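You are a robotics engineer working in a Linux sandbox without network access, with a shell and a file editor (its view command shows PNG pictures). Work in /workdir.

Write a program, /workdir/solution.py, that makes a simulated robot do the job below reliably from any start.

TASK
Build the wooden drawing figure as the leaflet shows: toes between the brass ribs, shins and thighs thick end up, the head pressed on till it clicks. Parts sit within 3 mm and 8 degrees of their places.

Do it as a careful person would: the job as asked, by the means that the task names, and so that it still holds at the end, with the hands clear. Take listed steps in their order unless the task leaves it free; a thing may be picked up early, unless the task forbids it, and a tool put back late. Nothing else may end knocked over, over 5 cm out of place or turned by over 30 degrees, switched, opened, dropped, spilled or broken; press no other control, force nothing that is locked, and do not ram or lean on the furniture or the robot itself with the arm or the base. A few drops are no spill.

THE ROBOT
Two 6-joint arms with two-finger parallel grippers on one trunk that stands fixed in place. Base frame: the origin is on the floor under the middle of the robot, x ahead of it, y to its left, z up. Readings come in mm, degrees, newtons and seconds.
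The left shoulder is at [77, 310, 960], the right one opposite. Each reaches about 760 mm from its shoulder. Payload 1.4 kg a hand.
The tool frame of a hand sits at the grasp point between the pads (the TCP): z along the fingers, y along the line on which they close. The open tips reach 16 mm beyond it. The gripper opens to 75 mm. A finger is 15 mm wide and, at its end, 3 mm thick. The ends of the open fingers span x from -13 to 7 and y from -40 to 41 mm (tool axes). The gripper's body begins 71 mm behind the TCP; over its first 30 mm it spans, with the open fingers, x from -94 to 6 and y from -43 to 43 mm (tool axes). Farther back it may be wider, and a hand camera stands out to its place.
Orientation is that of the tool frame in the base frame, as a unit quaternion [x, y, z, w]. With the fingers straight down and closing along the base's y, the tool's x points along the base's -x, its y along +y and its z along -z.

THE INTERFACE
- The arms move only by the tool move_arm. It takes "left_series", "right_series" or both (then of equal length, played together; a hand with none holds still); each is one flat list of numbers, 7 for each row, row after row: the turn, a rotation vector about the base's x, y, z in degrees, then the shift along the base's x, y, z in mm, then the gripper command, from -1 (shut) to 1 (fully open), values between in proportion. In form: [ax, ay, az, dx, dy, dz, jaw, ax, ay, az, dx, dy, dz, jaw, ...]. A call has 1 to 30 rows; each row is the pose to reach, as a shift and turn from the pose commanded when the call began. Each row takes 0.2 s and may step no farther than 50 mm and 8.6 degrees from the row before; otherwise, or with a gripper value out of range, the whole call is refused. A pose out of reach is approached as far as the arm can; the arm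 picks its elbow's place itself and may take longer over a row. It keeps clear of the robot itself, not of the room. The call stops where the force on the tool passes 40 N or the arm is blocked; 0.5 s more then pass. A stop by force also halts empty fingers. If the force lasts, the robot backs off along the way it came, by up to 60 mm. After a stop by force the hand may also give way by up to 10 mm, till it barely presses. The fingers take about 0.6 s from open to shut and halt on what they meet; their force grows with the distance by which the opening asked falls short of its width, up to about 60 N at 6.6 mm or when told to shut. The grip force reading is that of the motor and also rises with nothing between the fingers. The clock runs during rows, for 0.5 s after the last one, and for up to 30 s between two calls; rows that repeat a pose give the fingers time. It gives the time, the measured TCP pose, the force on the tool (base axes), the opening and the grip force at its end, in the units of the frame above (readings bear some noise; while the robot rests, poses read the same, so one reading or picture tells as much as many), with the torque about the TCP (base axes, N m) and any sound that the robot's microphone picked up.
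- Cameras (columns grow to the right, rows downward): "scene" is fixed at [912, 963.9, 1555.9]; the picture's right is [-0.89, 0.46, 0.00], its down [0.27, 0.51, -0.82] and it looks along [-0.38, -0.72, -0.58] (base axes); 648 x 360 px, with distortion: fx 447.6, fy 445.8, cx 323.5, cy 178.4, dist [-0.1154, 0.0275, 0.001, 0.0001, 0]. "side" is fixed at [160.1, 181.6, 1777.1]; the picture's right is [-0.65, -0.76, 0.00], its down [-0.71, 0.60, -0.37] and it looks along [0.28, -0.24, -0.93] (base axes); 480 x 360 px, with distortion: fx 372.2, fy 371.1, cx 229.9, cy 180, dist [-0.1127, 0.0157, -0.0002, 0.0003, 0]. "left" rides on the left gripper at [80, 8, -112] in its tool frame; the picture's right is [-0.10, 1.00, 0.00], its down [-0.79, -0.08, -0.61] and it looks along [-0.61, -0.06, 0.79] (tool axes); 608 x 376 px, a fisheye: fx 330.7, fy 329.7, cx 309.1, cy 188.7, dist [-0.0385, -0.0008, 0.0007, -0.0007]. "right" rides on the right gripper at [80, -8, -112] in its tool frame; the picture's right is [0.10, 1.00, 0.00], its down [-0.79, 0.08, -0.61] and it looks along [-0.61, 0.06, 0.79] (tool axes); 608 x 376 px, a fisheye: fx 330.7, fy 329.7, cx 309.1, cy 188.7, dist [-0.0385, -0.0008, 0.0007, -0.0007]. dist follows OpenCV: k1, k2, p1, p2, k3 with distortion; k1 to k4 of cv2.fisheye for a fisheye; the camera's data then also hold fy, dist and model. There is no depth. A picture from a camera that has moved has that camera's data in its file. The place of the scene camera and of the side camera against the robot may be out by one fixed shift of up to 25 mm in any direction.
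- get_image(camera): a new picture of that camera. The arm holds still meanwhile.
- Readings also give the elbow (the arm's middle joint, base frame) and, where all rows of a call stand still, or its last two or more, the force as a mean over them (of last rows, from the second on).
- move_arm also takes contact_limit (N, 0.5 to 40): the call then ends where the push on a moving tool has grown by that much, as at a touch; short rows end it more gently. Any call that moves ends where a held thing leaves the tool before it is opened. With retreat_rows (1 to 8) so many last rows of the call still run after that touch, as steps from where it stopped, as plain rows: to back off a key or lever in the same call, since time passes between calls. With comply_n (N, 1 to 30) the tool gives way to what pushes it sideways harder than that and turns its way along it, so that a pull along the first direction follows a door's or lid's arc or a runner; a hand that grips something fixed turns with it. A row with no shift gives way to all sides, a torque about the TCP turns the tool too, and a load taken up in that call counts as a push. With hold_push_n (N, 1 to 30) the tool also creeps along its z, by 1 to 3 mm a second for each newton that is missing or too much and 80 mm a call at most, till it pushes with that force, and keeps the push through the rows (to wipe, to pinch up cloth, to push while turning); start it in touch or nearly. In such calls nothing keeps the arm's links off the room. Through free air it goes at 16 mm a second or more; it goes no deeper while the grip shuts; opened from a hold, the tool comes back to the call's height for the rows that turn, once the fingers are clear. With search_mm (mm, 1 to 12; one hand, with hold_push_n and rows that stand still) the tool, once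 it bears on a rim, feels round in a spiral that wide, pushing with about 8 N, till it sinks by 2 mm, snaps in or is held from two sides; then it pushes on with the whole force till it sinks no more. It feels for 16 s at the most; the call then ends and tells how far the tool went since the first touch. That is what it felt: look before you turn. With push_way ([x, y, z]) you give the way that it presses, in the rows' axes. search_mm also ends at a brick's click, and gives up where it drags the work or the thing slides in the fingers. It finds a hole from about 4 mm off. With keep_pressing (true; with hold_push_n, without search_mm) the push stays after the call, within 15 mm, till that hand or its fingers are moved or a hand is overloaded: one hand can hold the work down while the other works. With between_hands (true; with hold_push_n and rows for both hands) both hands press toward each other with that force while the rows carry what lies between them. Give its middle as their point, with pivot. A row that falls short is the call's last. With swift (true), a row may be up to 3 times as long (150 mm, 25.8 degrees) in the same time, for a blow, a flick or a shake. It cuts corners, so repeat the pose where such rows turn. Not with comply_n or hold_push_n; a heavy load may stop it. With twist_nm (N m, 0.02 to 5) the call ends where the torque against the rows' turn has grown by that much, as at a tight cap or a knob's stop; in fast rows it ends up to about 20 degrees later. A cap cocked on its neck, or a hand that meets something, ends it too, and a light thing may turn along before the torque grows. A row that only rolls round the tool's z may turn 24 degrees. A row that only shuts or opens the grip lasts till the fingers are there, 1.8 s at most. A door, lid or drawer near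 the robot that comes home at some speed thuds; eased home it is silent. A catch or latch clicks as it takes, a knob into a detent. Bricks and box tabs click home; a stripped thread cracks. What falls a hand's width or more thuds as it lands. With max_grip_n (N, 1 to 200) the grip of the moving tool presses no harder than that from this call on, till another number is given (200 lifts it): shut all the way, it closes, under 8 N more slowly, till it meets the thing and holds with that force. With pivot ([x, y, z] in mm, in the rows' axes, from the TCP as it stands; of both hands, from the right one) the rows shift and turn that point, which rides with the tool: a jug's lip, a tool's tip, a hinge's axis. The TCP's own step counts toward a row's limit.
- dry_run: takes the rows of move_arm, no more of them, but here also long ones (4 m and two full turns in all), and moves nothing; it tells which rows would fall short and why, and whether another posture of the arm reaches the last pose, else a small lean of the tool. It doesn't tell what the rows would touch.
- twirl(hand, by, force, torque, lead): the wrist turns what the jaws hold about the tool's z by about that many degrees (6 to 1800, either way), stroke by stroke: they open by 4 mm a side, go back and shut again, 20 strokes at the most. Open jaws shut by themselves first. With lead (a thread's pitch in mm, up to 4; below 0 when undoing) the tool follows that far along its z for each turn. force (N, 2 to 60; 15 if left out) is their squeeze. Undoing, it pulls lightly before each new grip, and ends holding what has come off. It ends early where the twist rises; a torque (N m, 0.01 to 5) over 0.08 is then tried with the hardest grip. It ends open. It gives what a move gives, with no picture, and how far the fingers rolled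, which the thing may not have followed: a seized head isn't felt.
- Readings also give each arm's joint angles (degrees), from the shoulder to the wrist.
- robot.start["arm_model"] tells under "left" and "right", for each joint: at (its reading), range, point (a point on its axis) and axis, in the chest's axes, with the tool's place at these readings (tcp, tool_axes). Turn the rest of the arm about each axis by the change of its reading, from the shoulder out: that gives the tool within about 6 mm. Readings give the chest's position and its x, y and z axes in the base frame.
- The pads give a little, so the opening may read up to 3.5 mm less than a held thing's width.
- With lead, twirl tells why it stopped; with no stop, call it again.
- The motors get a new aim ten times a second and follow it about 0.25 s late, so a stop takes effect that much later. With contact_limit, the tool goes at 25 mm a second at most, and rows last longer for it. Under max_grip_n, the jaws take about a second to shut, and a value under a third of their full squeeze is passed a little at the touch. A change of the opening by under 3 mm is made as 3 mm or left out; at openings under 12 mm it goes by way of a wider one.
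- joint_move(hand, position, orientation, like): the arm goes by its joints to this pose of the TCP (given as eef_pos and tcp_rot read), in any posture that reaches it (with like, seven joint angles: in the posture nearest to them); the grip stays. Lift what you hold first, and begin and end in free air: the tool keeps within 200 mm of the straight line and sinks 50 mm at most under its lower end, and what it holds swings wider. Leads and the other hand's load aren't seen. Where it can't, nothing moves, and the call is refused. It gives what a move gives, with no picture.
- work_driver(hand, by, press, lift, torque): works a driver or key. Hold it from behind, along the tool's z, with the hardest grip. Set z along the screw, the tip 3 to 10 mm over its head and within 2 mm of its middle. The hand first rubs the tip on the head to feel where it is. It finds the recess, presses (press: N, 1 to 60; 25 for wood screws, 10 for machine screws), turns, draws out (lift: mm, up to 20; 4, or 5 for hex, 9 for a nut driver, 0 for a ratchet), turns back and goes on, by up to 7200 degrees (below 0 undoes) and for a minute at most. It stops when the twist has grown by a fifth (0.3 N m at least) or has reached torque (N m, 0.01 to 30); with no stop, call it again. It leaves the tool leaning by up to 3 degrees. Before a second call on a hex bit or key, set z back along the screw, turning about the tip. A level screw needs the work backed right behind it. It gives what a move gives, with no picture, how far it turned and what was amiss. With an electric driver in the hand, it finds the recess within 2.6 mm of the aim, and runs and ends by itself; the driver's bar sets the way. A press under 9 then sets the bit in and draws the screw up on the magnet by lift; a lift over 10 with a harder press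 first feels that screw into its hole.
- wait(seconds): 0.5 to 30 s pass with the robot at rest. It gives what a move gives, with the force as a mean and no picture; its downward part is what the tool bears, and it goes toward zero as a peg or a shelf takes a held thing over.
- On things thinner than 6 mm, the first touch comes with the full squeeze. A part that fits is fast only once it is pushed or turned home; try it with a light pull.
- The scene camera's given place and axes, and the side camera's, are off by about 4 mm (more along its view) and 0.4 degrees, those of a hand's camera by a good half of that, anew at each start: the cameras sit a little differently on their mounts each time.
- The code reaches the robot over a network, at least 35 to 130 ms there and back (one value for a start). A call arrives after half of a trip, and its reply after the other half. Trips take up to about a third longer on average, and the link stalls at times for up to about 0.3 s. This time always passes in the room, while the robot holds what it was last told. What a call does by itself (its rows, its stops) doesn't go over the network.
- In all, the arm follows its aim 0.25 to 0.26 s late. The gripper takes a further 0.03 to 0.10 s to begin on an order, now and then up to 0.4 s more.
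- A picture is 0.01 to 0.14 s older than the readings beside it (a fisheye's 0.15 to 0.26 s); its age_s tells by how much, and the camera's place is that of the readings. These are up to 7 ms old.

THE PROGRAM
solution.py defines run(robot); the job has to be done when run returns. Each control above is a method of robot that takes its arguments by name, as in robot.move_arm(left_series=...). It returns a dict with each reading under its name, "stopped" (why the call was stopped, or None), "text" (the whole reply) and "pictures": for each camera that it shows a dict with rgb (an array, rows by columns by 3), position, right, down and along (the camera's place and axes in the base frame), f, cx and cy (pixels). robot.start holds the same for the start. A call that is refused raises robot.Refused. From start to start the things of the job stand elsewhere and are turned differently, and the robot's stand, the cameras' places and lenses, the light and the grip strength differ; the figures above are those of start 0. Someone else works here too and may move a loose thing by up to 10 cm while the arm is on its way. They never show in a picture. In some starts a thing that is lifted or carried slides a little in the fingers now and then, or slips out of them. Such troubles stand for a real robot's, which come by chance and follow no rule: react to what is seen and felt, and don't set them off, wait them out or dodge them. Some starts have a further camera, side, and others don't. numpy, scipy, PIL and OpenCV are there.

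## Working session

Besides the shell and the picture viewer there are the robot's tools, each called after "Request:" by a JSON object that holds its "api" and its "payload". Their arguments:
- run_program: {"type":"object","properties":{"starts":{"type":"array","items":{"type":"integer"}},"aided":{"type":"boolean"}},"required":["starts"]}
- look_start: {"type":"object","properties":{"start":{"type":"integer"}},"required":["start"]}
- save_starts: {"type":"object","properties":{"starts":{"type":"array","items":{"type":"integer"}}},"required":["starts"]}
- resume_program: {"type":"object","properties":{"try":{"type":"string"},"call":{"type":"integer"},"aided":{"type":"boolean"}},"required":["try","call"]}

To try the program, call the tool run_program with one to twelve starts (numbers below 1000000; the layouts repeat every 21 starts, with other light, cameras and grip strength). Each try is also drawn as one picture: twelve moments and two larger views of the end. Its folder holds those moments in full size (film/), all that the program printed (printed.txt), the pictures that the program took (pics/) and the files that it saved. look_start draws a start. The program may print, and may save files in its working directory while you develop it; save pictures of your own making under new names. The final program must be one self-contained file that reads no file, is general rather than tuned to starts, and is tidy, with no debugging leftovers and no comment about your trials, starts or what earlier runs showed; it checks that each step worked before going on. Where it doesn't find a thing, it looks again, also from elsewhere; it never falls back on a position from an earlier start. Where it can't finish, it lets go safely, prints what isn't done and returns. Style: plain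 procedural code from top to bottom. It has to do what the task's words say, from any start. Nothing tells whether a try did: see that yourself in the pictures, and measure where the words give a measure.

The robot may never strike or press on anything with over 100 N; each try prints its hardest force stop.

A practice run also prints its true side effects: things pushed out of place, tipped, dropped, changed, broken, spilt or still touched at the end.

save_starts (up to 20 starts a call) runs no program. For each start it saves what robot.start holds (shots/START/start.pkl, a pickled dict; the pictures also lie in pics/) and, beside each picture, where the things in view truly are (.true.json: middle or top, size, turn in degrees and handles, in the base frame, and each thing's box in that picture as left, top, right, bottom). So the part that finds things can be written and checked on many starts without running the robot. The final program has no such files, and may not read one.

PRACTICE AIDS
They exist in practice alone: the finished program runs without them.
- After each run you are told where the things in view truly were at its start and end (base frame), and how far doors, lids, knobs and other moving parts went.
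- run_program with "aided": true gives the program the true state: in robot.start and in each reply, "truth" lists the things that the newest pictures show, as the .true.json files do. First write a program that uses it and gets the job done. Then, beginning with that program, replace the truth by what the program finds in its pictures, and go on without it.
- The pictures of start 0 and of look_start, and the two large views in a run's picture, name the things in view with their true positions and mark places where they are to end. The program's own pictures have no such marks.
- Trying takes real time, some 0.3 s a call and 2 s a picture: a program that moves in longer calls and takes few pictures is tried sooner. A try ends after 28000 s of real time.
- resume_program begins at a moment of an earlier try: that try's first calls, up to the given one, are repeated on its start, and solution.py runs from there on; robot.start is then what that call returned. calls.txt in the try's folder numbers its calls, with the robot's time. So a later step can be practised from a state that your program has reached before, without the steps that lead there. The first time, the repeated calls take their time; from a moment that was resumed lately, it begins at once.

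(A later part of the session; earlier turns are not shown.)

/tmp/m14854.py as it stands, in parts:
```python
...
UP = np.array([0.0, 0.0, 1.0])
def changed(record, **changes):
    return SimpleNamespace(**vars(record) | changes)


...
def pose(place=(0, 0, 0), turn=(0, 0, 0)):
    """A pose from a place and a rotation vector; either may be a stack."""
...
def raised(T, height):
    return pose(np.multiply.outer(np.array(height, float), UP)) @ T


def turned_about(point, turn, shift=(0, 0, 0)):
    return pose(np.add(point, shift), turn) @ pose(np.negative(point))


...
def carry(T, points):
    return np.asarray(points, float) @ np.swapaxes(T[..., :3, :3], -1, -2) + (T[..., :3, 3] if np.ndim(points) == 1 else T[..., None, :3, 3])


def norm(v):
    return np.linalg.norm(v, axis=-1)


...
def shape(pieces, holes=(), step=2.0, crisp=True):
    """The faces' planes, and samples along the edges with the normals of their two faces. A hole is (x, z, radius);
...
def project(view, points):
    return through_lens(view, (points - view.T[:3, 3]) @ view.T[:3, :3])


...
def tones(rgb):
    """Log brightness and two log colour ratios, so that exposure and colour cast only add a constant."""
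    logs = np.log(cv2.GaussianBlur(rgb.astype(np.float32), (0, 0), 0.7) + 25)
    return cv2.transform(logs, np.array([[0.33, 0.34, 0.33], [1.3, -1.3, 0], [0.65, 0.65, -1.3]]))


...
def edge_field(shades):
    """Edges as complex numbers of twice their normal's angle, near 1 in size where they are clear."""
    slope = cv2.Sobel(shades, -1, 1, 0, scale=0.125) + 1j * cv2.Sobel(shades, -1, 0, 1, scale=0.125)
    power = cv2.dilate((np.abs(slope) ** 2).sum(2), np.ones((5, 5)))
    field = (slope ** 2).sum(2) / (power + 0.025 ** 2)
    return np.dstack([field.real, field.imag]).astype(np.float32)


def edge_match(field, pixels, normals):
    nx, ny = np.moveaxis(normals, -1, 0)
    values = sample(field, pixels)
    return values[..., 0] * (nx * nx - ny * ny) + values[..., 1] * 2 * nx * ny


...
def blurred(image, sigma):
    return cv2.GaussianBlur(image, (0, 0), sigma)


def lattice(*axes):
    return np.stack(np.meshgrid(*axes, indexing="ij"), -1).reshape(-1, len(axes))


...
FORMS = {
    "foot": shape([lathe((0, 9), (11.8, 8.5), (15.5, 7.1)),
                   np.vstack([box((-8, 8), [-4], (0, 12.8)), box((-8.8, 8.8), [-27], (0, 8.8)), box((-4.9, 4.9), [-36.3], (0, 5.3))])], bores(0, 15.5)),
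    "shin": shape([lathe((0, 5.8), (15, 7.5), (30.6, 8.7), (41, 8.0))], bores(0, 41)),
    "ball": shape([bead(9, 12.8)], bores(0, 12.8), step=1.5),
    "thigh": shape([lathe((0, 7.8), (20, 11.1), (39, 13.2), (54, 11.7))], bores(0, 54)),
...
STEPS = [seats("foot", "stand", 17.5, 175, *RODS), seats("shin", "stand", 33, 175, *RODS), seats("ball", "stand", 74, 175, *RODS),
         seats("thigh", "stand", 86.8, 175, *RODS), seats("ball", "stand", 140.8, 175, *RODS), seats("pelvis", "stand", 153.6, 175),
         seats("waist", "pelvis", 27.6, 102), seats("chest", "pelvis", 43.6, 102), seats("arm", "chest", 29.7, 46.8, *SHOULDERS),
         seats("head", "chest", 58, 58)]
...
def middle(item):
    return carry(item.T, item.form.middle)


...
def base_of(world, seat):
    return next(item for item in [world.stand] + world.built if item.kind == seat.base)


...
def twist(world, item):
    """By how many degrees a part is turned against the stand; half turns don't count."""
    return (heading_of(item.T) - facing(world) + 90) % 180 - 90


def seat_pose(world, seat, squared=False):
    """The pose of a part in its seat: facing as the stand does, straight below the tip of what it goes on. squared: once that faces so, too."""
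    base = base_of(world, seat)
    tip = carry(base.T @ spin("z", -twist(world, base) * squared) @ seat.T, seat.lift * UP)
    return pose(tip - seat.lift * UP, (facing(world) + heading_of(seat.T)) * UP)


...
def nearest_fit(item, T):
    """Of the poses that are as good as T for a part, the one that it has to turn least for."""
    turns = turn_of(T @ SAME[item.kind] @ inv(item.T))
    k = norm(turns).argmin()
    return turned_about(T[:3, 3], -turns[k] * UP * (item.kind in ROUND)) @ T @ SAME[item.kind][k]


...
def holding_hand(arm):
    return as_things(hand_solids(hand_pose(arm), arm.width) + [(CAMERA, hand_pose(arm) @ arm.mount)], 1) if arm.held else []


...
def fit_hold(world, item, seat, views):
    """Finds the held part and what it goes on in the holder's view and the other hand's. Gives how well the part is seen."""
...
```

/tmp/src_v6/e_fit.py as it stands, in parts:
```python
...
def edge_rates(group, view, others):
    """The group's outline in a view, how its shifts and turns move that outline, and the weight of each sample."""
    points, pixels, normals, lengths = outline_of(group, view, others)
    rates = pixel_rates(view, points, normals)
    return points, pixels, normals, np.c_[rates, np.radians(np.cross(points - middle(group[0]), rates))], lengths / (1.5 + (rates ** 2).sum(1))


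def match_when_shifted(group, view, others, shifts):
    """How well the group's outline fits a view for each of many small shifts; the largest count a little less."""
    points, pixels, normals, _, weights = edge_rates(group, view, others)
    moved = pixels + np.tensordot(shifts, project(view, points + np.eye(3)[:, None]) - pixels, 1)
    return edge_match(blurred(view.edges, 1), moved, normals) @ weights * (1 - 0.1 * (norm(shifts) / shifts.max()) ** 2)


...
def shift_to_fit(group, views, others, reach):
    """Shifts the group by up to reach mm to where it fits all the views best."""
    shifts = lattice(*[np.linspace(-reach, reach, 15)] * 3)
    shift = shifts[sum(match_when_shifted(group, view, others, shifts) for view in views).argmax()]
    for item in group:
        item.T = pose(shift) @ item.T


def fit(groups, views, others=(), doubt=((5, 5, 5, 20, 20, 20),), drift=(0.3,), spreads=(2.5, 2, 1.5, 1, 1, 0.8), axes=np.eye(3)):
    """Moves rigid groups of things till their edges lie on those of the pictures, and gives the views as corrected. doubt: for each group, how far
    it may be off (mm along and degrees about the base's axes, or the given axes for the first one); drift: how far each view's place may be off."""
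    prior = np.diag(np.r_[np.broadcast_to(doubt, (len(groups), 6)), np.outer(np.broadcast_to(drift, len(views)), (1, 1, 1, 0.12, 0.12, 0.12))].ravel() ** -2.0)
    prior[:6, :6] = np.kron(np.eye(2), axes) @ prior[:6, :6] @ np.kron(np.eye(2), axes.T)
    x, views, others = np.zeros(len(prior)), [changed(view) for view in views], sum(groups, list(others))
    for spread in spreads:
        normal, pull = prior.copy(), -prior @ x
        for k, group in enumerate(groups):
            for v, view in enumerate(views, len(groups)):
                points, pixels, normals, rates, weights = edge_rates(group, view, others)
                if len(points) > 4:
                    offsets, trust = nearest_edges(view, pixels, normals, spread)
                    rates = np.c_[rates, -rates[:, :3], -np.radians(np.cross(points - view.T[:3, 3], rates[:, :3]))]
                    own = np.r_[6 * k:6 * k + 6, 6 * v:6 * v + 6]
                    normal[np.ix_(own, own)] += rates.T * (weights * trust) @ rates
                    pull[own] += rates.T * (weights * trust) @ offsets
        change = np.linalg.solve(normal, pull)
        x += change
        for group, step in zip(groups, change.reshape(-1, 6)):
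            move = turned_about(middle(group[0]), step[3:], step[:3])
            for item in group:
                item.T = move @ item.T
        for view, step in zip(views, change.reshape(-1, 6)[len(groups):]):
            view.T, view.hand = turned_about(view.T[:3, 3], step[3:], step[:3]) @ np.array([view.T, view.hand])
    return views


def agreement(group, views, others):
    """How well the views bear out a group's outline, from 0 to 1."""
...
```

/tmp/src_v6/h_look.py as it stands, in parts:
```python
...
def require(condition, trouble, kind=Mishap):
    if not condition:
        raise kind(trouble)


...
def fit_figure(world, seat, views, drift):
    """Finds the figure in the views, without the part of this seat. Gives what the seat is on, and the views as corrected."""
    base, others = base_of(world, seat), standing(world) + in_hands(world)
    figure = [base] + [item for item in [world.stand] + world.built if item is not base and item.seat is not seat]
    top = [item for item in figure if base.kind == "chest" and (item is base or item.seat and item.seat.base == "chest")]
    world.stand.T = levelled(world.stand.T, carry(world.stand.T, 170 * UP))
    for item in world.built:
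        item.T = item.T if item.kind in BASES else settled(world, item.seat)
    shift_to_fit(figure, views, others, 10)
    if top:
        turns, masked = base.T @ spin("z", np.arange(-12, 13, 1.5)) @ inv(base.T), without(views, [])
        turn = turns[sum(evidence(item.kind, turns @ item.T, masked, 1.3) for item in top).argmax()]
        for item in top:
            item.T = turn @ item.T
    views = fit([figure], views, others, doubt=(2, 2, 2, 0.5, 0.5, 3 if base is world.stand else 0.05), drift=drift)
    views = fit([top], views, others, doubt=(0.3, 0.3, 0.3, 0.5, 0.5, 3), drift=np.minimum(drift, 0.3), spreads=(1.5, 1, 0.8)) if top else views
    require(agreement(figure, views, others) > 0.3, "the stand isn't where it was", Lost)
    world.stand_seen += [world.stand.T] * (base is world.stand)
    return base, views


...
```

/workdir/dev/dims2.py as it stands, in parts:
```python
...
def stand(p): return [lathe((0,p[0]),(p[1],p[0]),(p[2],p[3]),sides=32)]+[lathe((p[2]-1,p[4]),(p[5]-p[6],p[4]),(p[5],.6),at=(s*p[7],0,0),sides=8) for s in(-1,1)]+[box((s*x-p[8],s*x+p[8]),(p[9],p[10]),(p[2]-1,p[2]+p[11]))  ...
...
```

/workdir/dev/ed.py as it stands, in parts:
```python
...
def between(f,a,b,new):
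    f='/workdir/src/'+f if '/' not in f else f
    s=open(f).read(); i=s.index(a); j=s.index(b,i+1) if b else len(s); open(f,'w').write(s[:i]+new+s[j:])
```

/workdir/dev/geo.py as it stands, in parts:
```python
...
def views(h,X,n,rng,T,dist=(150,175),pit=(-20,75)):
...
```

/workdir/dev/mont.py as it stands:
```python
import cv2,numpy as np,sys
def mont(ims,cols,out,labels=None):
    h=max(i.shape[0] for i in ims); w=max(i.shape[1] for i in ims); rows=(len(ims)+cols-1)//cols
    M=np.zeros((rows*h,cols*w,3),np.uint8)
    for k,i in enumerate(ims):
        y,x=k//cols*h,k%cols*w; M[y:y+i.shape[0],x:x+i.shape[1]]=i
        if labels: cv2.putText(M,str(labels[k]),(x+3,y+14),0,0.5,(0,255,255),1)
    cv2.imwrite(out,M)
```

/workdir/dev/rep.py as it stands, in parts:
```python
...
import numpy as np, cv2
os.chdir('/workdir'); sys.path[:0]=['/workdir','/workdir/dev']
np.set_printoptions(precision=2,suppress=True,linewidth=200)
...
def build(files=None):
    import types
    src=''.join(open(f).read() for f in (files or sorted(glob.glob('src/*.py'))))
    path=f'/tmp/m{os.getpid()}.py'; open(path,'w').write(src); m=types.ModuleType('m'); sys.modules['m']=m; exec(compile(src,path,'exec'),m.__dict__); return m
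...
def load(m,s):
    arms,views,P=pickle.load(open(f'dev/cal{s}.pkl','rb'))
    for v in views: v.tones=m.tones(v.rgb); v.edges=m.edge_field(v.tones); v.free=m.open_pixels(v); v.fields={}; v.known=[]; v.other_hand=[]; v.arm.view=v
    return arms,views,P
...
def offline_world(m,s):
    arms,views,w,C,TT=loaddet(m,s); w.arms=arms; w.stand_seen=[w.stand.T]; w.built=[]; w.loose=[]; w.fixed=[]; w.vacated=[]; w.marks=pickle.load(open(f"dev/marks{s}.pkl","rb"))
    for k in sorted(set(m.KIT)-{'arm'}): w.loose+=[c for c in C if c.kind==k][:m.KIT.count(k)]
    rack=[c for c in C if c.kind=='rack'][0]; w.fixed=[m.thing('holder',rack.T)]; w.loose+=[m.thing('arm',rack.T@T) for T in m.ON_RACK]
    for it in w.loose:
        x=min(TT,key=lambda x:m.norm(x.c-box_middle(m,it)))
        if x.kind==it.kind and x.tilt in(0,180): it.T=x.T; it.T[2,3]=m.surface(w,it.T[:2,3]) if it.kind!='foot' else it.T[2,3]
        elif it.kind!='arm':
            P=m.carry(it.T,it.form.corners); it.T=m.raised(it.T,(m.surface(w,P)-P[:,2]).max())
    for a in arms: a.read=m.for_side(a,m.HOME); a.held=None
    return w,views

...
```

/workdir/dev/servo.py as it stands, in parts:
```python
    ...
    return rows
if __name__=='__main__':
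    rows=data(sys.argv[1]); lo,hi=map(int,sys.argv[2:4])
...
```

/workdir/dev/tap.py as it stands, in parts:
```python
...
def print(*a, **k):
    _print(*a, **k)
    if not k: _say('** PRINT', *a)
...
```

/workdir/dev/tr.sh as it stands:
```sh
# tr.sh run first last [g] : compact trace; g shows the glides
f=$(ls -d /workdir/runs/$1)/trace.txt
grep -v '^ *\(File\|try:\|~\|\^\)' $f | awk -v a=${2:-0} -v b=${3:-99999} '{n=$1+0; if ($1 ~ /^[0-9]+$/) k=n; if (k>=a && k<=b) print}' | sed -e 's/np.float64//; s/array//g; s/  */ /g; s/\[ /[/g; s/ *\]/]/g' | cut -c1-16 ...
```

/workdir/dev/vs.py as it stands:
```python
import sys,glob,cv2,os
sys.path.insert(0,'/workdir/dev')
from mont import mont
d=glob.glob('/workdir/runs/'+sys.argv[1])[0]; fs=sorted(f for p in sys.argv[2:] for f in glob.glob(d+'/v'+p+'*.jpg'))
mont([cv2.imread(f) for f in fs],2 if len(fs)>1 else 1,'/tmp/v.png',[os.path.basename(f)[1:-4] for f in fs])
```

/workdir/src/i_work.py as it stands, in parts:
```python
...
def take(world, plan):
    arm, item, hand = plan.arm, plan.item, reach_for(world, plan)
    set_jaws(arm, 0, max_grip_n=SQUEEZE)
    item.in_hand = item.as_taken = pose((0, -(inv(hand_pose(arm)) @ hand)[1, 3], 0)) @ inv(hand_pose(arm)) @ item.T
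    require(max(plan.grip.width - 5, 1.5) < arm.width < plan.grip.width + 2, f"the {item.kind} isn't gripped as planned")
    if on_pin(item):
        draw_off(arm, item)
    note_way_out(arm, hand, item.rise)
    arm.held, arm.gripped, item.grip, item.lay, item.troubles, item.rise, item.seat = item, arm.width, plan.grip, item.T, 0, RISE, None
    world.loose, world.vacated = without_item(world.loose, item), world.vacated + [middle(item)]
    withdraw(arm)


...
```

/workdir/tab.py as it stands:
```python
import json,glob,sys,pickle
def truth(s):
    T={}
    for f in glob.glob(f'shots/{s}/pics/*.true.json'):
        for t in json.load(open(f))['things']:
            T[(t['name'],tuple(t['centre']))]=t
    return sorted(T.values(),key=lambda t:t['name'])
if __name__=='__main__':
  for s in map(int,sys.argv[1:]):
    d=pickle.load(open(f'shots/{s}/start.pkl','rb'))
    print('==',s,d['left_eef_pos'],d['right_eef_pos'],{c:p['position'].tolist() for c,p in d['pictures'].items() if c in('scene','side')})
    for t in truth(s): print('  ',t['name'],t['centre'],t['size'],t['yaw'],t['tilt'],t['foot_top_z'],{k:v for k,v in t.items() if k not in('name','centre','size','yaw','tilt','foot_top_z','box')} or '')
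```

```bash
cd /workdir; cat dev/hold1.py; ls runs; ls runs/03[46]*/h*_arm.pkl | wc -l; ls cases | head; df -h . | tail -1; sh dev/tr.sh 036_start12 1117 1275 g | cut -c1-220
```

```text
from bench import *
m=build(); fs=[f for p in sys.argv[1:] for f in sorted(glob.glob(f'cases/*{p}*'))]; ims=[]; lab=[]; on=[]
for f in fs:
    w,it,seat,V,c=load_case(m,f); t=time.process_time()
    hand=m.as_things(m.hand_solids(V[0].hand,V[0].width)+[(m.CAMERA,V[0].hand)],1)
    for v in V[1:]: v.other_hand=hand
    it.held_at=m.carry(it.in_hand,{'foot':(0,-4,7.5),'shin':(0,0,30.6),'thigh':(0,0,39)}.get(it.kind,it.form.middle)); old=it.in_hand
    try: a=m.fit_hold(w,it,seat,V)
    except m.Mishap as e: print(f,e); continue
    goal=m.raised(m.nearest_fit(it,m.seat_pose(w,seat)),seat.lift); off=(it.T-goal)[:3,3]; sc,V=it.debug
    if off[2]<-5: on.append(m.norm(off[:2]))
    print(os.path.basename(f)[9:-4],'%.2f'%a,sc.round(),'off',off.round(1),'tilt %.0f'%m.angle(it.T[:3,2],m.UP),'hand',(m.carry(it.in_hand,it.form.middle)-m.carry(old,it.form.middle)).round(1),m.turn_of(it.in_hand@m.inv(old))[1].round(),'%.1fs'%(time.process_time()-t))
    O=m.standing(w)+[it]
    ims.append(np.hstack([crop(m,v,[(m.outline_of([it],v,O)[0],(255,0,255)),(m.outline_of([m.base_of(w,seat)],v,O)[0],(0,255,255))],O,it.T[:3,3],max(20,it.form.radius*.8),200) for v in V])); lab.append(os.path.basename(f)[9:-4])
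print('on rod rms %.2f'%np.sqrt(np.mean(np.square(on))),np.round(sorted(on),1))
mont(ims[:12],2,'/tmp/v.png',lab[:12])
028_start0
028_start11
028_start14
028_start2
028_start5
028_start7
029_start0
029_start2
029_start5
029_start7
030_start11
030_start15
030_start16
030_start5
030_start7
031_start11
031_start15
031_start5
031_start7
032_start11
032_start15
032_start5
032_start7
033_start15
033_start36
033_start5
034_start1
034_start17
034_start3
034_start4
034_start6
035_start1
036_start12
036_start13
036_start15
036_start2
036_start8
tmp
45
021_start2_0125_foot.pkl
021_start2_0141_foot.pkl
021_start2_0202_foot.pkl
021_start2_0219_foot.pkl
021_start2_0264_shin.pkl
021_start2_0281_shin.pkl
021_start2_0328_shin.pkl
021_start2_0355_shin.pkl
021_start2_0400_ball.pkl
021_start2_0417_ball.pkl
/dev/vda        252G  6.2G   75G   8% /
1117 fit_figure pelvis conf 0.47 [467. -31.3 874.2] tilt 1.7 hd 85.7 [46, 46] 
1117 find_seated chest conf 0.55 [466.4 -34.3 918.9] tilt 2.3 hd 83.6 [56, 52] 
1117 seated chest h 1.2 twist -1.3 base 0.8 crooked 0.44 facing 84.9
1117 SEAT chest
1117 == advance arm 2
1124 examine arm conf 0.56 [617.1 -328. 845.4] tilt 3.8 hd -90.4 [57, 54] 
1124 take arm right pitch 77>74 w 12.9 stop 0 cost 5.4 seat [453.1 -107.4 914.9]
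1127 !! stopped in row 6 (right hand): the held thing left the tool; the commanded pose is now the measured one stopped in row 6 (right hand): the held thing left th
1127 ** PRINT Setback: the right arm was stopped
1127 == recover
1131 == advance arm 2
1131 take arm right pitch 78>76 w 12.9 stop 0 cost 5.7 seat [451.2 -105.7 914.6]
1135 reach_for arm conf 0.43 [617.2 -328.2 845.3] tilt 3.8 hd -90.5 [43] 
     | 813 [1.4 -8.1 4.4] | 812 [2.1 -2.4 1.9] | 812 [0.4 -3.3 1.6] | 813 [2. 0.6 3.9] | 812 [-0.6 -1. -1.1] | 812 [-0.3 -1.8 -1.1] | 813 [-0.4 1.1 0.2] | 812 [0.5 0.2 0.5] | 812 [0. -1.1 -1.4] | 813 [0.6 1.7 1.1] | 812 
1149 ** PRINT Setback: the arm isn't gripped as planned
1149 == recover
     | 820 [1.3 -0.1 0.]
1154 == advance arm 2
1160 examine arm conf 0.16 [616.9 -337.8 847.1] tilt 20.3 hd -88.8 [20, 12] 
1160 ** PRINT Setback: the arm isn't where it was
1160 == recover
1251 find_stand stand conf 0.50 [466.6 -31.4 719.1] tilt 0.4 hd 84.8 [50, 56, 40, 48, 50, 64, 46, 40, 47, 52, 54, 0, 44, 46] 
1251 find_stand stand conf 0.43 [467. -36.8 719.1] tilt 0.6 hd 84.6 [49, 37, 20, 48, 41, 48, 41, 46, 46, 42, 51, 0, 43, 41] 
1251 STOCK 28 [466.6 -31.4 719.1] 85 [('arm', 558, -323, 0), ('arm', 626, -324, 0), ('head', 478, -326, 22)]
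1251 == advance arm 2
1257 examine arm conf 0.53 [572.8 -324.8 845.1] tilt 0.9 hd 174.4 [52, 53] 
1257 take arm right pitch 78>78 w 12.9 stop 0 cost 3.2 seat [457.9 -103.6 910.9]
1262 reach_for arm conf 0.48 [573.5 -325.3 844.9] tilt 0.1 hd 173.2 [48] 
     | 822 [0.5 -0.1 -1.3] | 818 [-0. -0.1 -0.3] | 814 [0.5 -0.4 0.4] | 809 [0.2 -0.3 -0.1] | 820 [-1.7 0.2 -2.8] | 827 [-0.6 -0.1 -1.5] | 835 [-0.6 2.6 -0.3] | 845 [-0.8 0.4 -0.6] | 849 [-0.3 -0.6 -0.]
1272 width 12.2
1272 thread arm right pitch 78 stop 0
```

```bash
cd /workdir; python3 - <<'EOF'
import pickle
L=pickle.load(open('runs/036_start12/log.pkl','rb'))
for i in list(range(1100,1112))+list(range(1122,1130)):
    n,k,r=L[i]
    key=[x for x in k if 'series' in x]
    print(i,n,key and (key[0][0],len(k[key[0]])//7,round(k[key[0]][-1],2)),r['right_eef_pos'],r['right_width'],r['right_force'],r.get('stopped'))
EOF
ls runs/036_start12/film; python3 dev/vs.py 036_start12 1124 1135 1160 1257
```

```text
1100 move_arm ('r', 14, -0.97) [447.5, -78.8, 997.0] 0.0 [0.7, 0.3, 1.9] None
1101 wait [] [447.4, -78.9, 996.9] 0.0 [-0.1, 0.1, 2.0] None
00_0s.png
01_76s.png
02_130s.png
03_323s.png
04_627s.png
05_870s.png
06_1203s.png
07_1486s.png
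08_2039s.png
09_2785s.png
10_3093s.png
11_3603s.pngTraceback (most recent call last):
  File "<stdin>", line 6, in <module>
KeyError: 'right_eef_pos'
```

View /tmp/v.png

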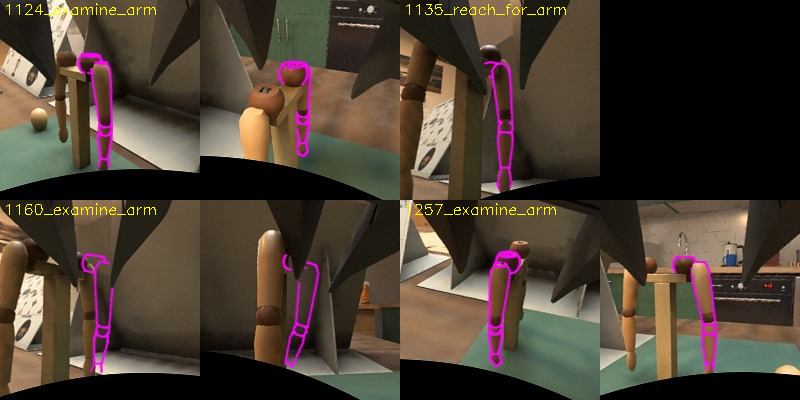

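View /workdir/runs/036_start12/film.png

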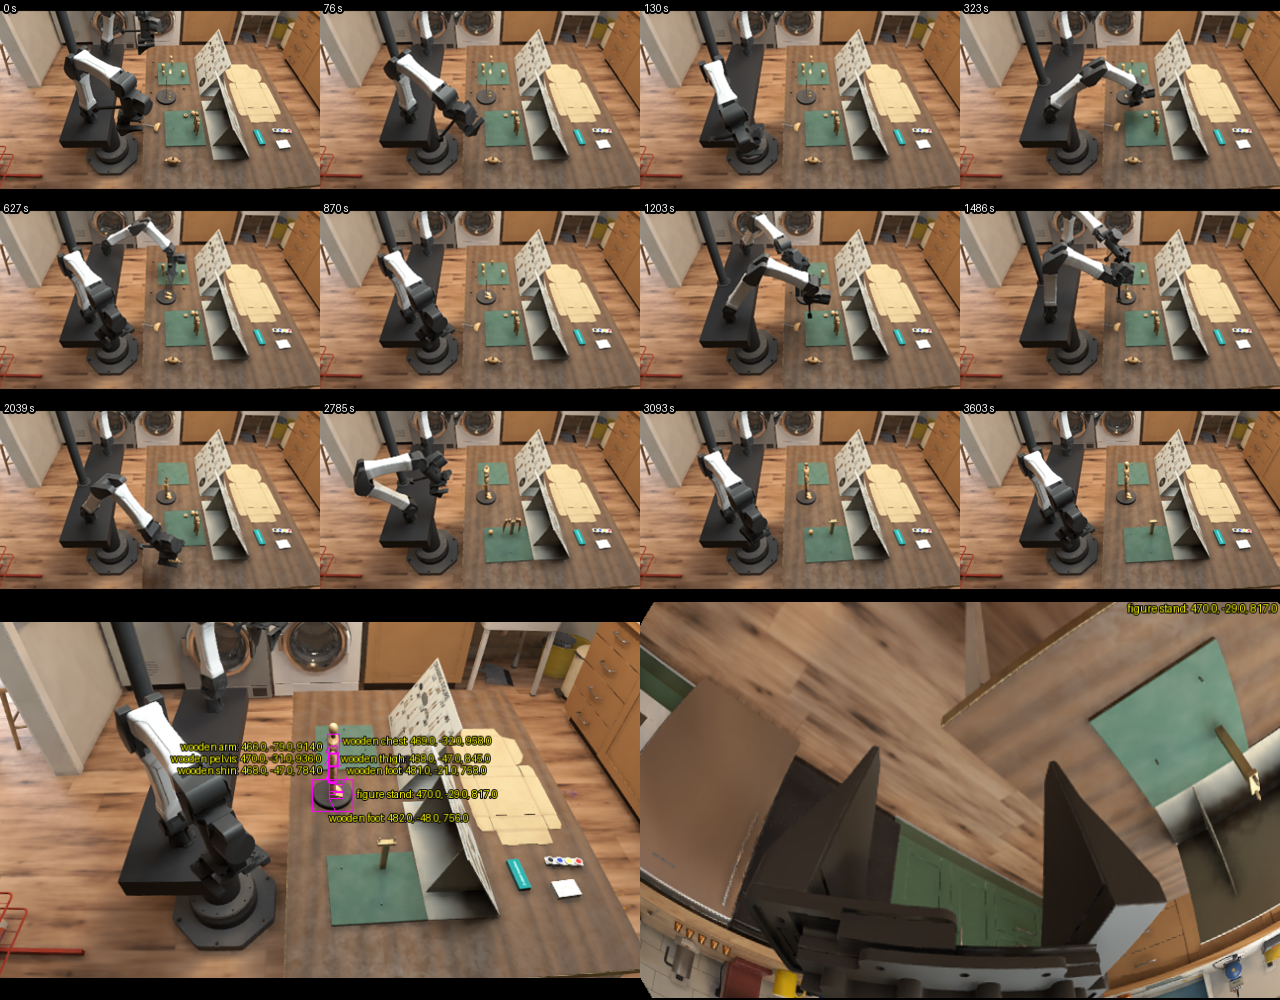

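```bash
cd /workdir; python3 - <<'EOF'
import pickle
L=pickle.load(open('runs/036_start12/log.pkl','rb'))
for i in list(range(1120,1150)):
    n,k,r=L[i]
    if n=='get_image': print(i,n); continue
    key=[x for x in k if 'series' in x]
    print(i,n,key and (key[0][0],len(k[key[0]])//7,round(k[key[0]][-1],2)),r['right_eef_pos'],r['right_width'],r['right_finger_force'],r['right_force'],r.get('stopped'))
EOF
cat runs/036_start12/printed.txt; cat dev/bench.py
```

```text
1120 move_arm ('r', 30, 1.0) [608.7, -327.8, 866.1] 74.6 0.0 [2.4, 1.5, 1.8] None
1121 move_arm ('r', 1, 1.0) [608.6, -327.8, 866.0] 74.6 0.0 [1.6, 1.0, 0.7] None
1122 wait [] [608.5, -327.9, 865.8] 74.6 0.0 [1.7, 0.6, 0.6] None
1123 get_image
1124 move_arm ('r', 7, -0.34) [612.1, -327.6, 862.7] 24.1 0.5 [-4.7, -0.2, -0.6] None
1125 move_arm ('r', 30, -0.34) [570.9, -363.6, 880.7] 26.1 12.0 [3.9, -1.6, 4.1] None
1126 move_arm ('r', 6, -0.34) [597.8, -376.5, 863.7] 23.8 0.1 [0.0, 1.9, 0.3] stopped in row 6 (right hand): the held thing left the tool; the commanded pose is now the measured one
1127 wait [] [598.0, -377.2, 862.5] 23.8 0.2 [-1.2, 0.9, 1.0] None
1128 wait [] [598.0, -377.2, 862.5] 23.8 0.1 [-0.8, 1.4, 0.4] None
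1129 joint_move [] [597.4, -377.0, 863.5] 23.8 0.0 [-2.5, 2.1, 0.3] None
1130 move_arm ('r', 25, -0.34) [228.4, -504.1, 1001.8] 23.8 0.0 [3.0, -2.5, 1.5] None
1131 move_arm ('r', 7, -0.34) [228.2, -504.0, 1001.7] 23.8 0.2 [3.5, -2.4, 1.6] None
1132 move_arm ('r', 23, -0.34) [593.8, -383.2, 828.6] 23.8 0.0 [-0.7, -1.9, 2.2] None
1133 wait [] [593.8, -383.1, 828.5] 23.8 0.1 [0.7, -2.9, 1.9] None
1134 get_image
1135 move_arm ('r', 11, -0.34) [615.7, -369.6, 822.8] 23.8 0.1 [-5.1, -0.3, 2.6] None
1136 move_arm ('r', 8, -0.34) [619.2, -361.2, 819.4] 23.8 0.0 [-2.2, -2.6, 2.6] None
1137 move_arm ('r', 6, -0.34) [620.3, -359.3, 818.3] 23.8 0.0 [-3.8, -2.4, 3.0] None
1138 move_arm ('r', 8, -0.34) [616.3, -360.9, 822.3] 23.8 0.0 [-5.2, 0.0, 3.0] None
1139 move_arm ('r', 5, -0.34) [616.5, -359.8, 816.4] 23.8 0.1 [-4.4, 0.0, 3.5] None
1140 move_arm ('r', 5, -0.34) [619.5, -357.8, 815.6] 23.8 0.1 [-4.6, -0.8, 2.6] None
1141 move_arm ('r', 8, -0.34) [613.8, -360.4, 818.6] 23.8 0.1 [-4.2, 0.9, 1.1] None
1142 move_arm ('r', 5, -0.34) [617.5, -358.5, 818.0] 23.8 0.1 [-5.1, 0.6, 2.5] None
1143 move_arm ('r', 5, -0.34) [619.9, -357.1, 815.3] 23.8 0.0 [-3.0, -0.9, 1.4] None
1144 move_arm ('r', 9, -0.34) [614.8, -359.7, 819.5] 23.8 0.1 [-3.8, 0.8, 2.9] None
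1145 move_arm ('r', 5, -0.34) [617.3, -358.4, 817.5] 23.8 0.2 [-4.1, 0.5, 2.3] None
1146 move_arm ('r', 5, -0.34) [618.8, -357.1, 815.5] 23.8 0.0 [-4.7, -0.3, 1.4] None
1147 move_arm ('r', 6, -0.34) [623.3, -355.6, 815.6] 23.8 0.0 [-6.2, 0.2, 2.5] None
1148 move_arm ('r', 7, -1.0) [624.2, -350.3, 815.7] 0.0 0.0 [-2.6, 0.6, 0.7] None
1149 wait [] [624.3, -350.2, 815.7] 0.0 0.1 [-3.5, 0.0, 1.9] None
Setback: the right arm was stopped
Setback: the arm isn't gripped as planned
Setback: the arm isn't where it was
Not done: foot not in place.
from rep import *
from types import SimpleNamespace as NS
def load_case(m,f):
    c=pickle.load(open(f,'rb'))
    def th(d):
        it=m.thing(d['kind'],d['T'].copy()); it.seat=m.STEPS[d['seat'][0]][d['seat'][1]] if d['seat'] else None; return it
    w=NS(stand=th(c['stand']),table=c['table'],**{k:[th(x) for x in c[k]] for k in('built','loose','fixed','leaflets','mats')})
    it=th(c['item']); it.in_hand=c['in_hand']; it.width=c['width']; w.arms=[NS(held=it),NS(held=None)]; V=[]
    for d in c['views']:
        v=NS(**d); v.tones=m.tones(v.rgb); v.edges=m.edge_field(v.tones); v.fields={}; v.known=[]; v.other_hand=[]; V.append(v)
    return w,it,m.STEPS[c['seat'][0]][c['seat'][1]],V,c
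def crop(m,v,groups,others,X,half,size=240):
    z=m.unit(X-v.T[:3,3]); x=m.unit(np.cross(z,m.UP)); y=np.cross(z,x); g=np.linspace(-half,half,size)
    im=cv2.remap(np.ascontiguousarray(v.rgb[...,::-1]),m.project(v,X+g[None,:,None]*x+g[:,None,None]*y).astype(np.float32),None,cv2.INTER_CUBIC)
    im=np.uint8(255*(im/255.)**0.7)
    for P,col in groups:
        D=P-v.T[:3,3]; D=D/(D@z)[:,None]*m.norm(X-v.T[:3,3])
        for a,b in zip(D@x,D@y):
            if abs(a)<half and abs(b)<half: cv2.circle(im,(int(round((a/half+1)/2*(size-1)*4)),int(round((b/half+1)/2*(size-1)*4))),2,col,-1,cv2.LINE_AA,2)
    return im
```

```bash
cd /workdir; cat > dev/hb.py <<'EOF'
# fit_hold on saved cases: on-pin offset, base twist and height
from rep import *
from types import SimpleNamespace as NS
m=build(os.environ.get('SRC') and sorted(glob.glob(os.environ['SRC']+'/*.py')))
def case(f):
    w,(n,k),V=pickle.load(open(f,'rb'))
    for it in w.mats + w.leaflets + w.fixed + [w.stand] + w.built + w.loose + w.refuted + [a.held for a in w.arms if a.held]: it.form = m.FORMS[it.kind]
    for it in w.built + w.loose: it.seat = it.seat and m.STEPS[it.seat[0]][it.seat[1]]
    if not hasattr(w,'stand_seen'): w.stand_seen=[w.stand.T]
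    arm=next(a for a in w.arms if a.held); it=arm.held; views=[]
    if not hasattr(it,'as_taken'): it.as_taken=it.in_hand
    for d in V:
        v=NS(**d); v.tones=m.tones(v.rgb); v.edges=m.edge_field(v.tones); v.fields={}; v.known=[]; v.other_hand=m.holding_hand(arm) if views else []; views.append(v)
    return w,it,m.STEPS[n][k],views
if __name__=='__main__':
    from multiprocessing import Pool
    fs=sorted(f for p in sys.argv[1:] for f in glob.glob(f'runs/{p}.pkl'))
    def one(f):
        w,it,seat,V=case(f); base=m.base_of(w,seat); t0=m.twist(w,base); z0=w.stand.T[2,3]-w.table
        try: a=m.fit_hold(w,it,seat,V)
        except m.Mishap as e: return f,None
        off=(it.T-m.raised(m.nearest_fit(it,m.seat_pose(w,seat)),seat.lift))[:3,3]
        return f,(a,*off,t0,m.twist(w,base),z0,w.stand.T[2,3]-w.table)
    R=Pool(2).map(one,fs); on=[]
    for f,r in R:
        if r is None: print(f,'LOST'); continue
        if r[3]<-3: on.append(np.hypot(r[1],r[2]))
        if os.environ.get('V'): print(f[5:-4],'conf %.2f off %.1f %.1f %.1f twist %.1f>%.1f z %.1f>%.1f'%r)
    A=np.array([r for f,r in R if r]); print('on pin rms %.2f'%np.sqrt(np.mean(np.square(on))),np.round(sorted(on)[-8:],1),'twist change rms %.2f'%np.sqrt(np.mean((A[:,5]-A[:,4])**2)),'z',np.percentile(A[:,7],[0,5,50,95,100]))
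EOF
export OMP_NUM_THREADS=1; time V=1 python3 dev/hb.py '03[46]*/h*_arm'
```

```text
034_start17/h1075_arm conf 0.46 off 0.7 0.2 11.1 twist -9.2>-9.5 z 2.5>3.2
034_start17/h1089_arm conf 0.48 off -0.9 -0.3 -10.9 twist -9.8>-10.5 z 3.2>3.1
034_start17/h1134_arm conf 0.56 off -2.7 -0.0 14.4 twist -10.4>-10.2 z 1.9>3.0
034_start17/h1148_arm conf 0.57 off 0.4 -0.3 -12.5 twist -10.1>-10.5 z 3.0>3.0
034_start4/h0952_arm conf 0.50 off 0.3 -1.2 13.7 twist 3.3>3.1 z 0.7>1.0
034_start4/h0967_arm conf 0.50 off -0.2 0.3 -10.3 twist 3.5>3.9 z 1.0>0.8
034_start4/h1011_arm conf 0.51 off 0.4 0.5 14.0 twist 4.1>3.8 z 1.7>1.5
034_start4/h1026_arm conf 0.52 off -0.8 -0.3 -9.1 twist 4.2>4.8 z 1.5>1.2
034_start6/h0962_arm conf 0.54 off -3.0 -2.3 16.1 twist 3.2>3.5 z 3.4>4.4
034_start6/h0978_arm conf 0.52 off 0.2 -0.0 -8.2 twist 3.1>3.4 z 4.4>3.1
034_start6/h1039_arm conf 0.47 off 3.0 -3.3 12.1 twist 2.7>4.2 z 3.0>3.9
034_start6/h1054_arm conf 0.45 off 0.4 0.5 -10.2 twist 2.8>5.2 z 3.9>3.7
036_start12/h1283_arm conf 0.46 off -0.1 0.2 10.1 twist -1.0>-0.6 z 0.9>2.7
036_start12/h1301_arm conf 0.44 off -0.3 0.7 -8.9 twist -0.6>-0.8 z 2.7>2.6
036_start12/h1343_arm conf 0.43 off -0.6 0.2 14.9 twist 0.8>0.2 z 2.1>0.9
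036_start12/h1358_arm conf 0.49 off 1.0 2.2 -14.9 twist 0.2>2.3 z 0.9>2.0
036_start13/h1104_arm conf 0.47 off 1.9 0.7 14.1 twist -2.6>-1.7 z 2.2>1.7
036_start13/h1120_arm conf 0.44 off 8.1 -0.5 -9.5 twist -1.7>6.1 z 1.7>1.8
036_start13/h1145_arm conf 0.48 off -5.9 -0.2 11.5 twist 6.1>-0.5 z 1.8>2.7
036_start13/h1169_arm conf 0.43 off -8.9 2.2 5.9 twist -0.5>-9.7 z 2.7>4.5
036_start13/h1212_arm conf 0.46 off -2.2 -1.6 10.7 twist -9.7>-3.4 z 4.5>1.3
036_start13/h1227_arm conf 0.49 off 0.5 -0.4 -11.9 twist -3.4>-3.9 z 1.3>2.7
036_start13/h1265_arm conf 0.48 off -1.4 2.4 15.5 twist -1.3>-2.8 z 2.4>3.3
036_start13/h1279_arm conf 0.45 off -1.7 0.5 -13.0 twist -2.8>-3.9 z 3.3>3.3
036_start13/h1363_arm conf 0.46 off -2.4 4.2 14.0 twist -2.1>-3.0 z 2.3>2.4
036_start13/h1381_arm conf 0.44 off -0.7 0.1 -11.7 twist -3.0>-0.1 z 2.4>3.3
036_start15/h1021_arm conf 0.45 off 1.6 -0.6 14.0 twist 2.4>2.5 z 2.1>1.8
036_start15/h1036_arm conf 0.46 off 0.1 -0.6 -10.6 twist 2.5>1.3 z 1.8>2.0
036_start15/h1103_arm conf 0.49 off 1.6 -1.0 11.8 twist 0.9>0.9 z 1.6>3.0
036_start15/h1117_arm conf 0.52 off -0.4 0.7 -3.2 twist 0.9>1.8 z 3.0>3.4
036_start15/h1132_arm conf 0.52 off -0.0 -0.0 -8.5 twist 1.8>2.5 z 3.4>4.3
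036_start15/h1167_arm conf 0.55 off 1.6 1.0 9.7 twist 2.5>5.1 z 4.3>6.6
036_start15/h1181_arm conf 0.53 off 0.4 0.5 -6.9 twist 5.1>5.6 z 6.6>6.4
036_start15/h1251_arm conf 0.57 off -2.3 1.9 11.0 twist 5.6>6.6 z 6.4>7.2
036_start15/h1267_arm conf 0.54 off 0.2 0.1 -9.8 twist 6.6>6.5 z 7.2>7.7
036_start15/h1381_arm conf 0.46 off -1.3 -1.6 11.3 twist 0.4>1.2 z 1.9>8.8
036_start15/h1395_arm conf 0.49 off -0.3 0.0 -9.6 twist 1.2>1.2 z 8.8>9.6
036_start2/h1051_arm conf 0.44 off -0.2 1.7 19.4 twist 1.9>3.1 z 1.1>1.8
036_start2/h1065_arm conf 0.44 off -0.1 3.8 -9.4 twist 3.1>7.9 z 1.8>1.5
036_start2/h1113_arm conf 0.52 off -0.9 1.4 20.0 twist 0.6>0.7 z 1.6>1.5
036_start2/h1131_arm conf 0.54 off 0.2 -0.6 -6.9 twist 0.7>0.3 z 1.5>1.5
036_start8/h1037_arm conf 0.47 off 0.4 -2.2 16.9 twist 1.2>1.7 z 1.2>1.9
036_start8/h1051_arm conf 0.48 off 0.0 -0.6 -10.2 twist 1.7>-0.4 z 1.9>2.4
036_start8/h1095_arm conf 0.56 off -1.5 -0.8 12.3 twist -0.1>-1.4 z 1.8>1.4
036_start8/h1113_arm conf 0.54 off 0.1 0.2 -8.8 twist -1.4>-0.5 z 1.4>1.1
on pin rms 2.08 [0.8 0.8 0.8 0.9 1.8 2.4 3.8 8.1] twist change rms 2.58 z [0.78 1.04 2.72 7.58 9.62]
real	0m19.970s
user	0m35.433s
sys	0m1.396s
```

```bash
cd /workdir; cat > /tmp/e4.py <<'EOF'
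import sys; sys.path.insert(0,'/workdir/dev')
from ed import *
between('e_fit.py','def match_when_shifted(','def fit(','''def match_when_moved(group, view, others, moves):
    """How well the group's outline fits a view for each of many small moves (shifts, or turns about its upright); the largest count a little less."""
    points, pixels, normals, _, weights = edge_rates(group, view, others)
    steps = np.vstack([pose(np.eye(3)), [turned_about(group[0].T[:3, 3], UP)]])[:moves.shape[1]]
    moved = pixels + np.tensordot(moves, project(view, carry(steps, points)) - pixels, 1)
    return edge_match(blurred(view.edges, 1), moved, normals) @ weights * (1 - 0.1 * (norm(moves) / moves.max()) ** 2)


def aligned(view, group, others, reach):
    """A copy of the view, shifted across its line of sight by up to reach mm so that the group fits it best."""
    shifts = lattice(*[np.arange(-reach, reach + 0.1, 0.5)] * 2) @ np.linalg.svd([middle(group[0]) - view.T[:3, 3]])[2][1:]
    back = pose(-shifts[match_when_moved(group, view, others, shifts).argmax()])
    return changed(view, T=back @ view.T, hand=back @ view.hand)


def move_to_fit(group, views, others, moves):
    """Gives the group the one of these moves with which it fits all the views best."""
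    scores = sum(match_when_moved(group, view, others, moves) for view in views)
    move = np.r_[moves[scores.argmax()], 0]
    move_to_fit.scores = scores
    for item, T in zip(group, turned_about(group[0].T[:3, 3], move[3] * UP, move[:3]) @ [item.T for item in group]):
        item.T = T


''')
between('h_look.py','    shift_to_fit(figure, views, others, 10)','    require(agreement(figure','''    move_to_fit(figure, views, others, lattice(*[np.linspace(-10, 10, 15)] * 3))
    views = fit([figure], views, others, doubt=(2, 2, 2, 0.5, 0.5, 3 if base is world.stand else 0.05), drift=drift)
    if top:
        move_to_fit(top, views, others, lattice([-1, 0, 1], [-1, 0, 1], [0], np.arange(-12, 13)))
        views = fit([top], views, others, doubt=(0.5, 0.5, 0.5, 0.5, 0.5, 2), drift=np.minimum(drift, 0.3), spreads=(1.5, 1, 0.8))
''')
EOF
python3 /tmp/e4.py; sed -i 's/        return f,(a,\*off/        if os.environ.get("C"): sc=m.move_to_fit.scores.reshape(9,-1).max(0); print(f[5:-4],np.int32(sc[::2]),flush=True)\n        return f,(a,*off/' dev/hb.py;  export OMP_NUM_THREADS=1; time V=1 C=1 python3 dev/hb.py '03[46]*/h*_arm' | sort -s -k1,1 | awk '{if($1==p){$1="";printf "%s\n",$0}else{printf "%s",$0};p=$1}'
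```

```text
034_start17/h1075_arm [45 51 58 65 72 81 91 87 82 76 71 65 58] conf 0.46 off 0.7 0.2 11.1 twist -9.2>-9.5 z 2.5>3.2
034_start17/h1089_arm [24 30 35 40 43 46 53 49 48 48 46 39 33] conf 0.47 off -0.2 -0.1 -10.9 twist -9.8>-10.3 z 3.2>3.0
034_start17/h1134_arm [ 66  77  87  92 111 116 121 113  99  86  76  69  61] conf 0.56 off -2.7 -0.0 14.4 twist -10.4>-10.2 z 1.9>3.0
034_start17/h1148_arm [ 76  88  99 115 136 137 136 132 122 112 103  94  88] conf 0.57 off 0.4 -0.4 -12.5 twist -10.1>-10.5 z 3.0>3.0
034_start4/h0952_arm [ 73  79  88  96 100 108 116 111 102  95  87  79  72] conf 0.50 off 0.4 -1.1 13.6 twist 3.3>3.2 z 0.7>1.0
034_start4/h0967_arm [53 57 62 68 73 78 82 79 77 74 66 59 54] conf 0.50 off -0.1 0.3 -10.3 twist 3.5>3.8 z 1.0>0.8
034_start4/h1011_arm [ 54  59  66  72  81  94 104  97  83  74  68  63  56] conf 0.51 off 0.8 0.3 14.0 twist 4.1>4.4 z 1.7>1.5
034_start4/h1026_arm [ 46  55  59  62  70  88 105  99  84  76  66  60  53] conf 0.52 off -0.8 -0.0 -9.5 twist 4.2>4.4 z 1.5>1.2
034_start6/h0962_arm [ 65  75  84  97 109 129 146 131 113 101  89  77  69] conf 0.54 off -3.0 -2.2 16.1 twist 3.2>3.5 z 3.4>4.4
034_start6/h0978_arm [ 48  56  67  79  95 110 117 108  93  77  67  58  48] conf 0.52 off 0.3 -0.0 -8.2 twist 3.1>3.4 z 4.4>3.1
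034_start6/h1039_arm [ 44  51  68  79  90 107 129 118  90  65  58  61  59] conf 0.47 off 2.2 -3.6 12.1 twist 2.7>3.0 z 3.0>3.9
034_start6/h1054_arm [ 56  57  67  76  84 115 154 147 106  67  63  63  59] conf 0.45 off 0.1 0.3 -10.5 twist 2.8>4.7 z 3.9>4.1
036_start12/h1283_arm [ 56  63  72  81  88  96 106 101  93  88  81  72  66] conf 0.46 off -0.2 0.2 10.1 twist -1.0>-0.6 z 0.9>2.7
036_start12/h1301_arm [ 53  59  68  78  85  93 101  92  85  75  66  58  52] conf 0.44 off -0.3 0.8 -8.9 twist -0.6>-0.8 z 2.7>2.6
036_start12/h1343_arm [61 64 67 73 79 87 94 94 88 78 67 58 49] conf 0.44 off -0.4 0.4 14.5 twist 0.8>0.2 z 2.1>1.0
036_start12/h1358_arm [22 23 25 26 27 46 60 62 44 35 37 35 33] conf 0.47 off 0.8 1.8 -15.0 twist 0.2>1.2 z 0.9>1.9
036_start13/h1104_arm [ 58  66  78  89  96 108 119 108  96  86  77  68  61] conf 0.47 off 1.7 0.6 14.1 twist -2.6>-1.9 z 2.2>1.8
036_start13/h1120_arm [71 77 81 85 88 90 90 89 87 84 81 77 72] conf 0.44 off 1.6 0.3 -9.2 twist -1.7>-1.8 z 1.7>1.7
036_start13/h1145_arm [77 83 89 87 86 87 89 84 77 74 70 62 55] conf 0.49 off -7.5 -0.5 11.9 twist 6.1>-1.1 z 1.8>3.0
036_start13/h1169_arm [ 83  90  96 102 109 112 106  98  92  88  84  81  75] conf 0.40 off -5.3 1.0 5.6 twist -0.5>-3.0 z 2.7>4.6
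036_start13/h1212_arm [ 65  70  75  81  86  91  98 103 109 113 108  98  87] conf 0.47 off -2.0 -1.4 10.8 twist -9.7>-3.4 z 4.5>1.4
036_start13/h1227_arm [54 59 67 75 82 88 89 85 77 69 64 60 55] conf 0.49 off 0.6 -0.5 -11.9 twist -3.4>-3.8 z 1.3>2.7
036_start13/h1265_arm [ 62  69  82 100 135 169 189 163 129 106  83  71  70] conf 0.48 off -0.5 3.2 15.7 twist -1.3>-2.1 z 2.4>3.1
036_start13/h1279_arm [ 54  62  70  89 113 131 143 138 118 107 100  92  79] conf 0.44 off -0.6 -0.1 -13.1 twist -2.8>-2.5 z 3.3>3.3
036_start13/h1363_arm [100 114 124 135 144 148 145 131 116 103  94  88  79] conf 0.46 off -2.3 4.2 14.0 twist -2.1>-2.6 z 2.3>2.5
036_start13/h1381_arm [ 57  61  70  80  87  95 111 117 108  91  83  76  70] conf 0.44 off 0.1 0.8 -11.4 twist -3.0>-0.3 z 2.4>3.4
036_start15/h1021_arm [ 76  83  90  98 104 108 112 109 103  99  90  82  76] conf 0.45 off 1.6 -0.8 14.0 twist 2.4>2.4 z 2.1>1.9
036_start15/h1036_arm [58 65 71 78 85 89 90 88 84 79 73 67 61] conf 0.47 off 0.2 -0.5 -10.5 twist 2.5>1.5 z 1.8>2.0
036_start15/h1103_arm [ 66  73  78  92 111 135 158 128 106  92  79  72  64] conf 0.49 off 1.6 -1.0 11.8 twist 0.9>0.8 z 1.6>3.0
036_start15/h1117_arm [ 78  85  94 102 112 135 156 140 122 104  91  80  71] conf 0.52 off -0.4 0.2 -3.0 twist 0.9>1.9 z 3.0>2.6
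036_start15/h1132_arm [ 69  80  93 106 122 151 186 171 129  99  83  70  63] conf 0.52 off -0.0 -0.1 -8.4 twist 1.8>2.5 z 3.4>4.3
036_start15/h1167_arm [ 73  82  89 102 111 129 150 164 132 107  89  76  67] conf 0.54 off 1.6 0.9 9.8 twist 2.5>5.3 z 4.3>6.6
036_start15/h1181_arm [ 88  98 110 118 134 163 196 183 149 115  99  87  78] conf 0.53 off 0.4 0.3 -6.8 twist 5.1>5.6 z 6.6>6.4
036_start15/h1251_arm [ 77  83  90 102 125 163 212 216 169 136 109  95  85] conf 0.57 off -2.3 1.8 11.1 twist 5.6>6.6 z 6.4>7.5
036_start15/h1267_arm [ 63  72  83  94 112 141 174 168 128  94  77  71  67] conf 0.54 off 0.2 0.0 -9.6 twist 6.6>6.5 z 7.2>7.4
036_start15/h1381_arm [ 96 105 113 124 140 166 192 186 155 134 123 110  99] conf 0.46 off -1.3 -0.8 11.3 twist 0.4>1.1 z 1.9>8.8
036_start15/h1395_arm [ 77  83  88  95 116 145 162 153 128 101  95  96  93] conf 0.49 off -0.4 0.2 -9.6 twist 1.2>1.2 z 8.8>9.6
036_start2/h1051_arm [43 46 51 55 59 67 72 71 65 59 52 46 41] conf 0.42 off -0.3 1.7 19.0 twist 1.9>2.8 z 1.1>2.1
036_start2/h1065_arm [51 55 58 60 64 67 70 69 64 60 53 47 43] conf 0.47 off -0.0 0.9 -9.6 twist 3.1>3.6 z 1.8>1.4
036_start2/h1113_arm [ 73  84  94 101 113 138 156 148 125 101  87  77  70] conf 0.52 off -0.7 1.9 19.8 twist 0.6>0.3 z 1.6>1.8
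036_start2/h1131_arm [ 73  79  86  96 110 127 136 136 125 111  96  87  81] conf 0.53 off 0.1 -1.5 -6.7 twist 0.7>1.4 z 1.5>1.5
036_start8/h1037_arm [ 76  82  89  96 103 106 111 109 103  97  90  85  80] conf 0.47 off 0.4 -2.3 16.9 twist 1.2>1.5 z 1.2>2.0
036_start8/h1051_arm [ 75  81  86  91  96 100 100  96  91  84  77  71  65] conf 0.48 off -0.0 -0.7 -10.2 twist 1.7>-0.2 z 1.9>2.5
036_start8/h1095_arm [ 97 112 122 132 149 176 186 164 143 130 117 100  88] conf 0.57 off -1.5 -0.9 12.3 twist -0.1>-1.3 z 1.8>1.9
036_start8/h1113_arm [ 69  75  84  99 120 142 160 150 138 118  98  83  73] conf 0.54 off 0.1 0.1 -8.8 twist -1.4>-0.4 z 1.4>1.3
on pin rms 0.81 [0.8 0.8 0.8 0.8 0.9 1.5 1.6 2. ] twist change rms 1.72 z [0.81 1.01 2.66 7.45 9.62]
real	0m17.611s
user	0m31.709s
sys	0m1.168s
```

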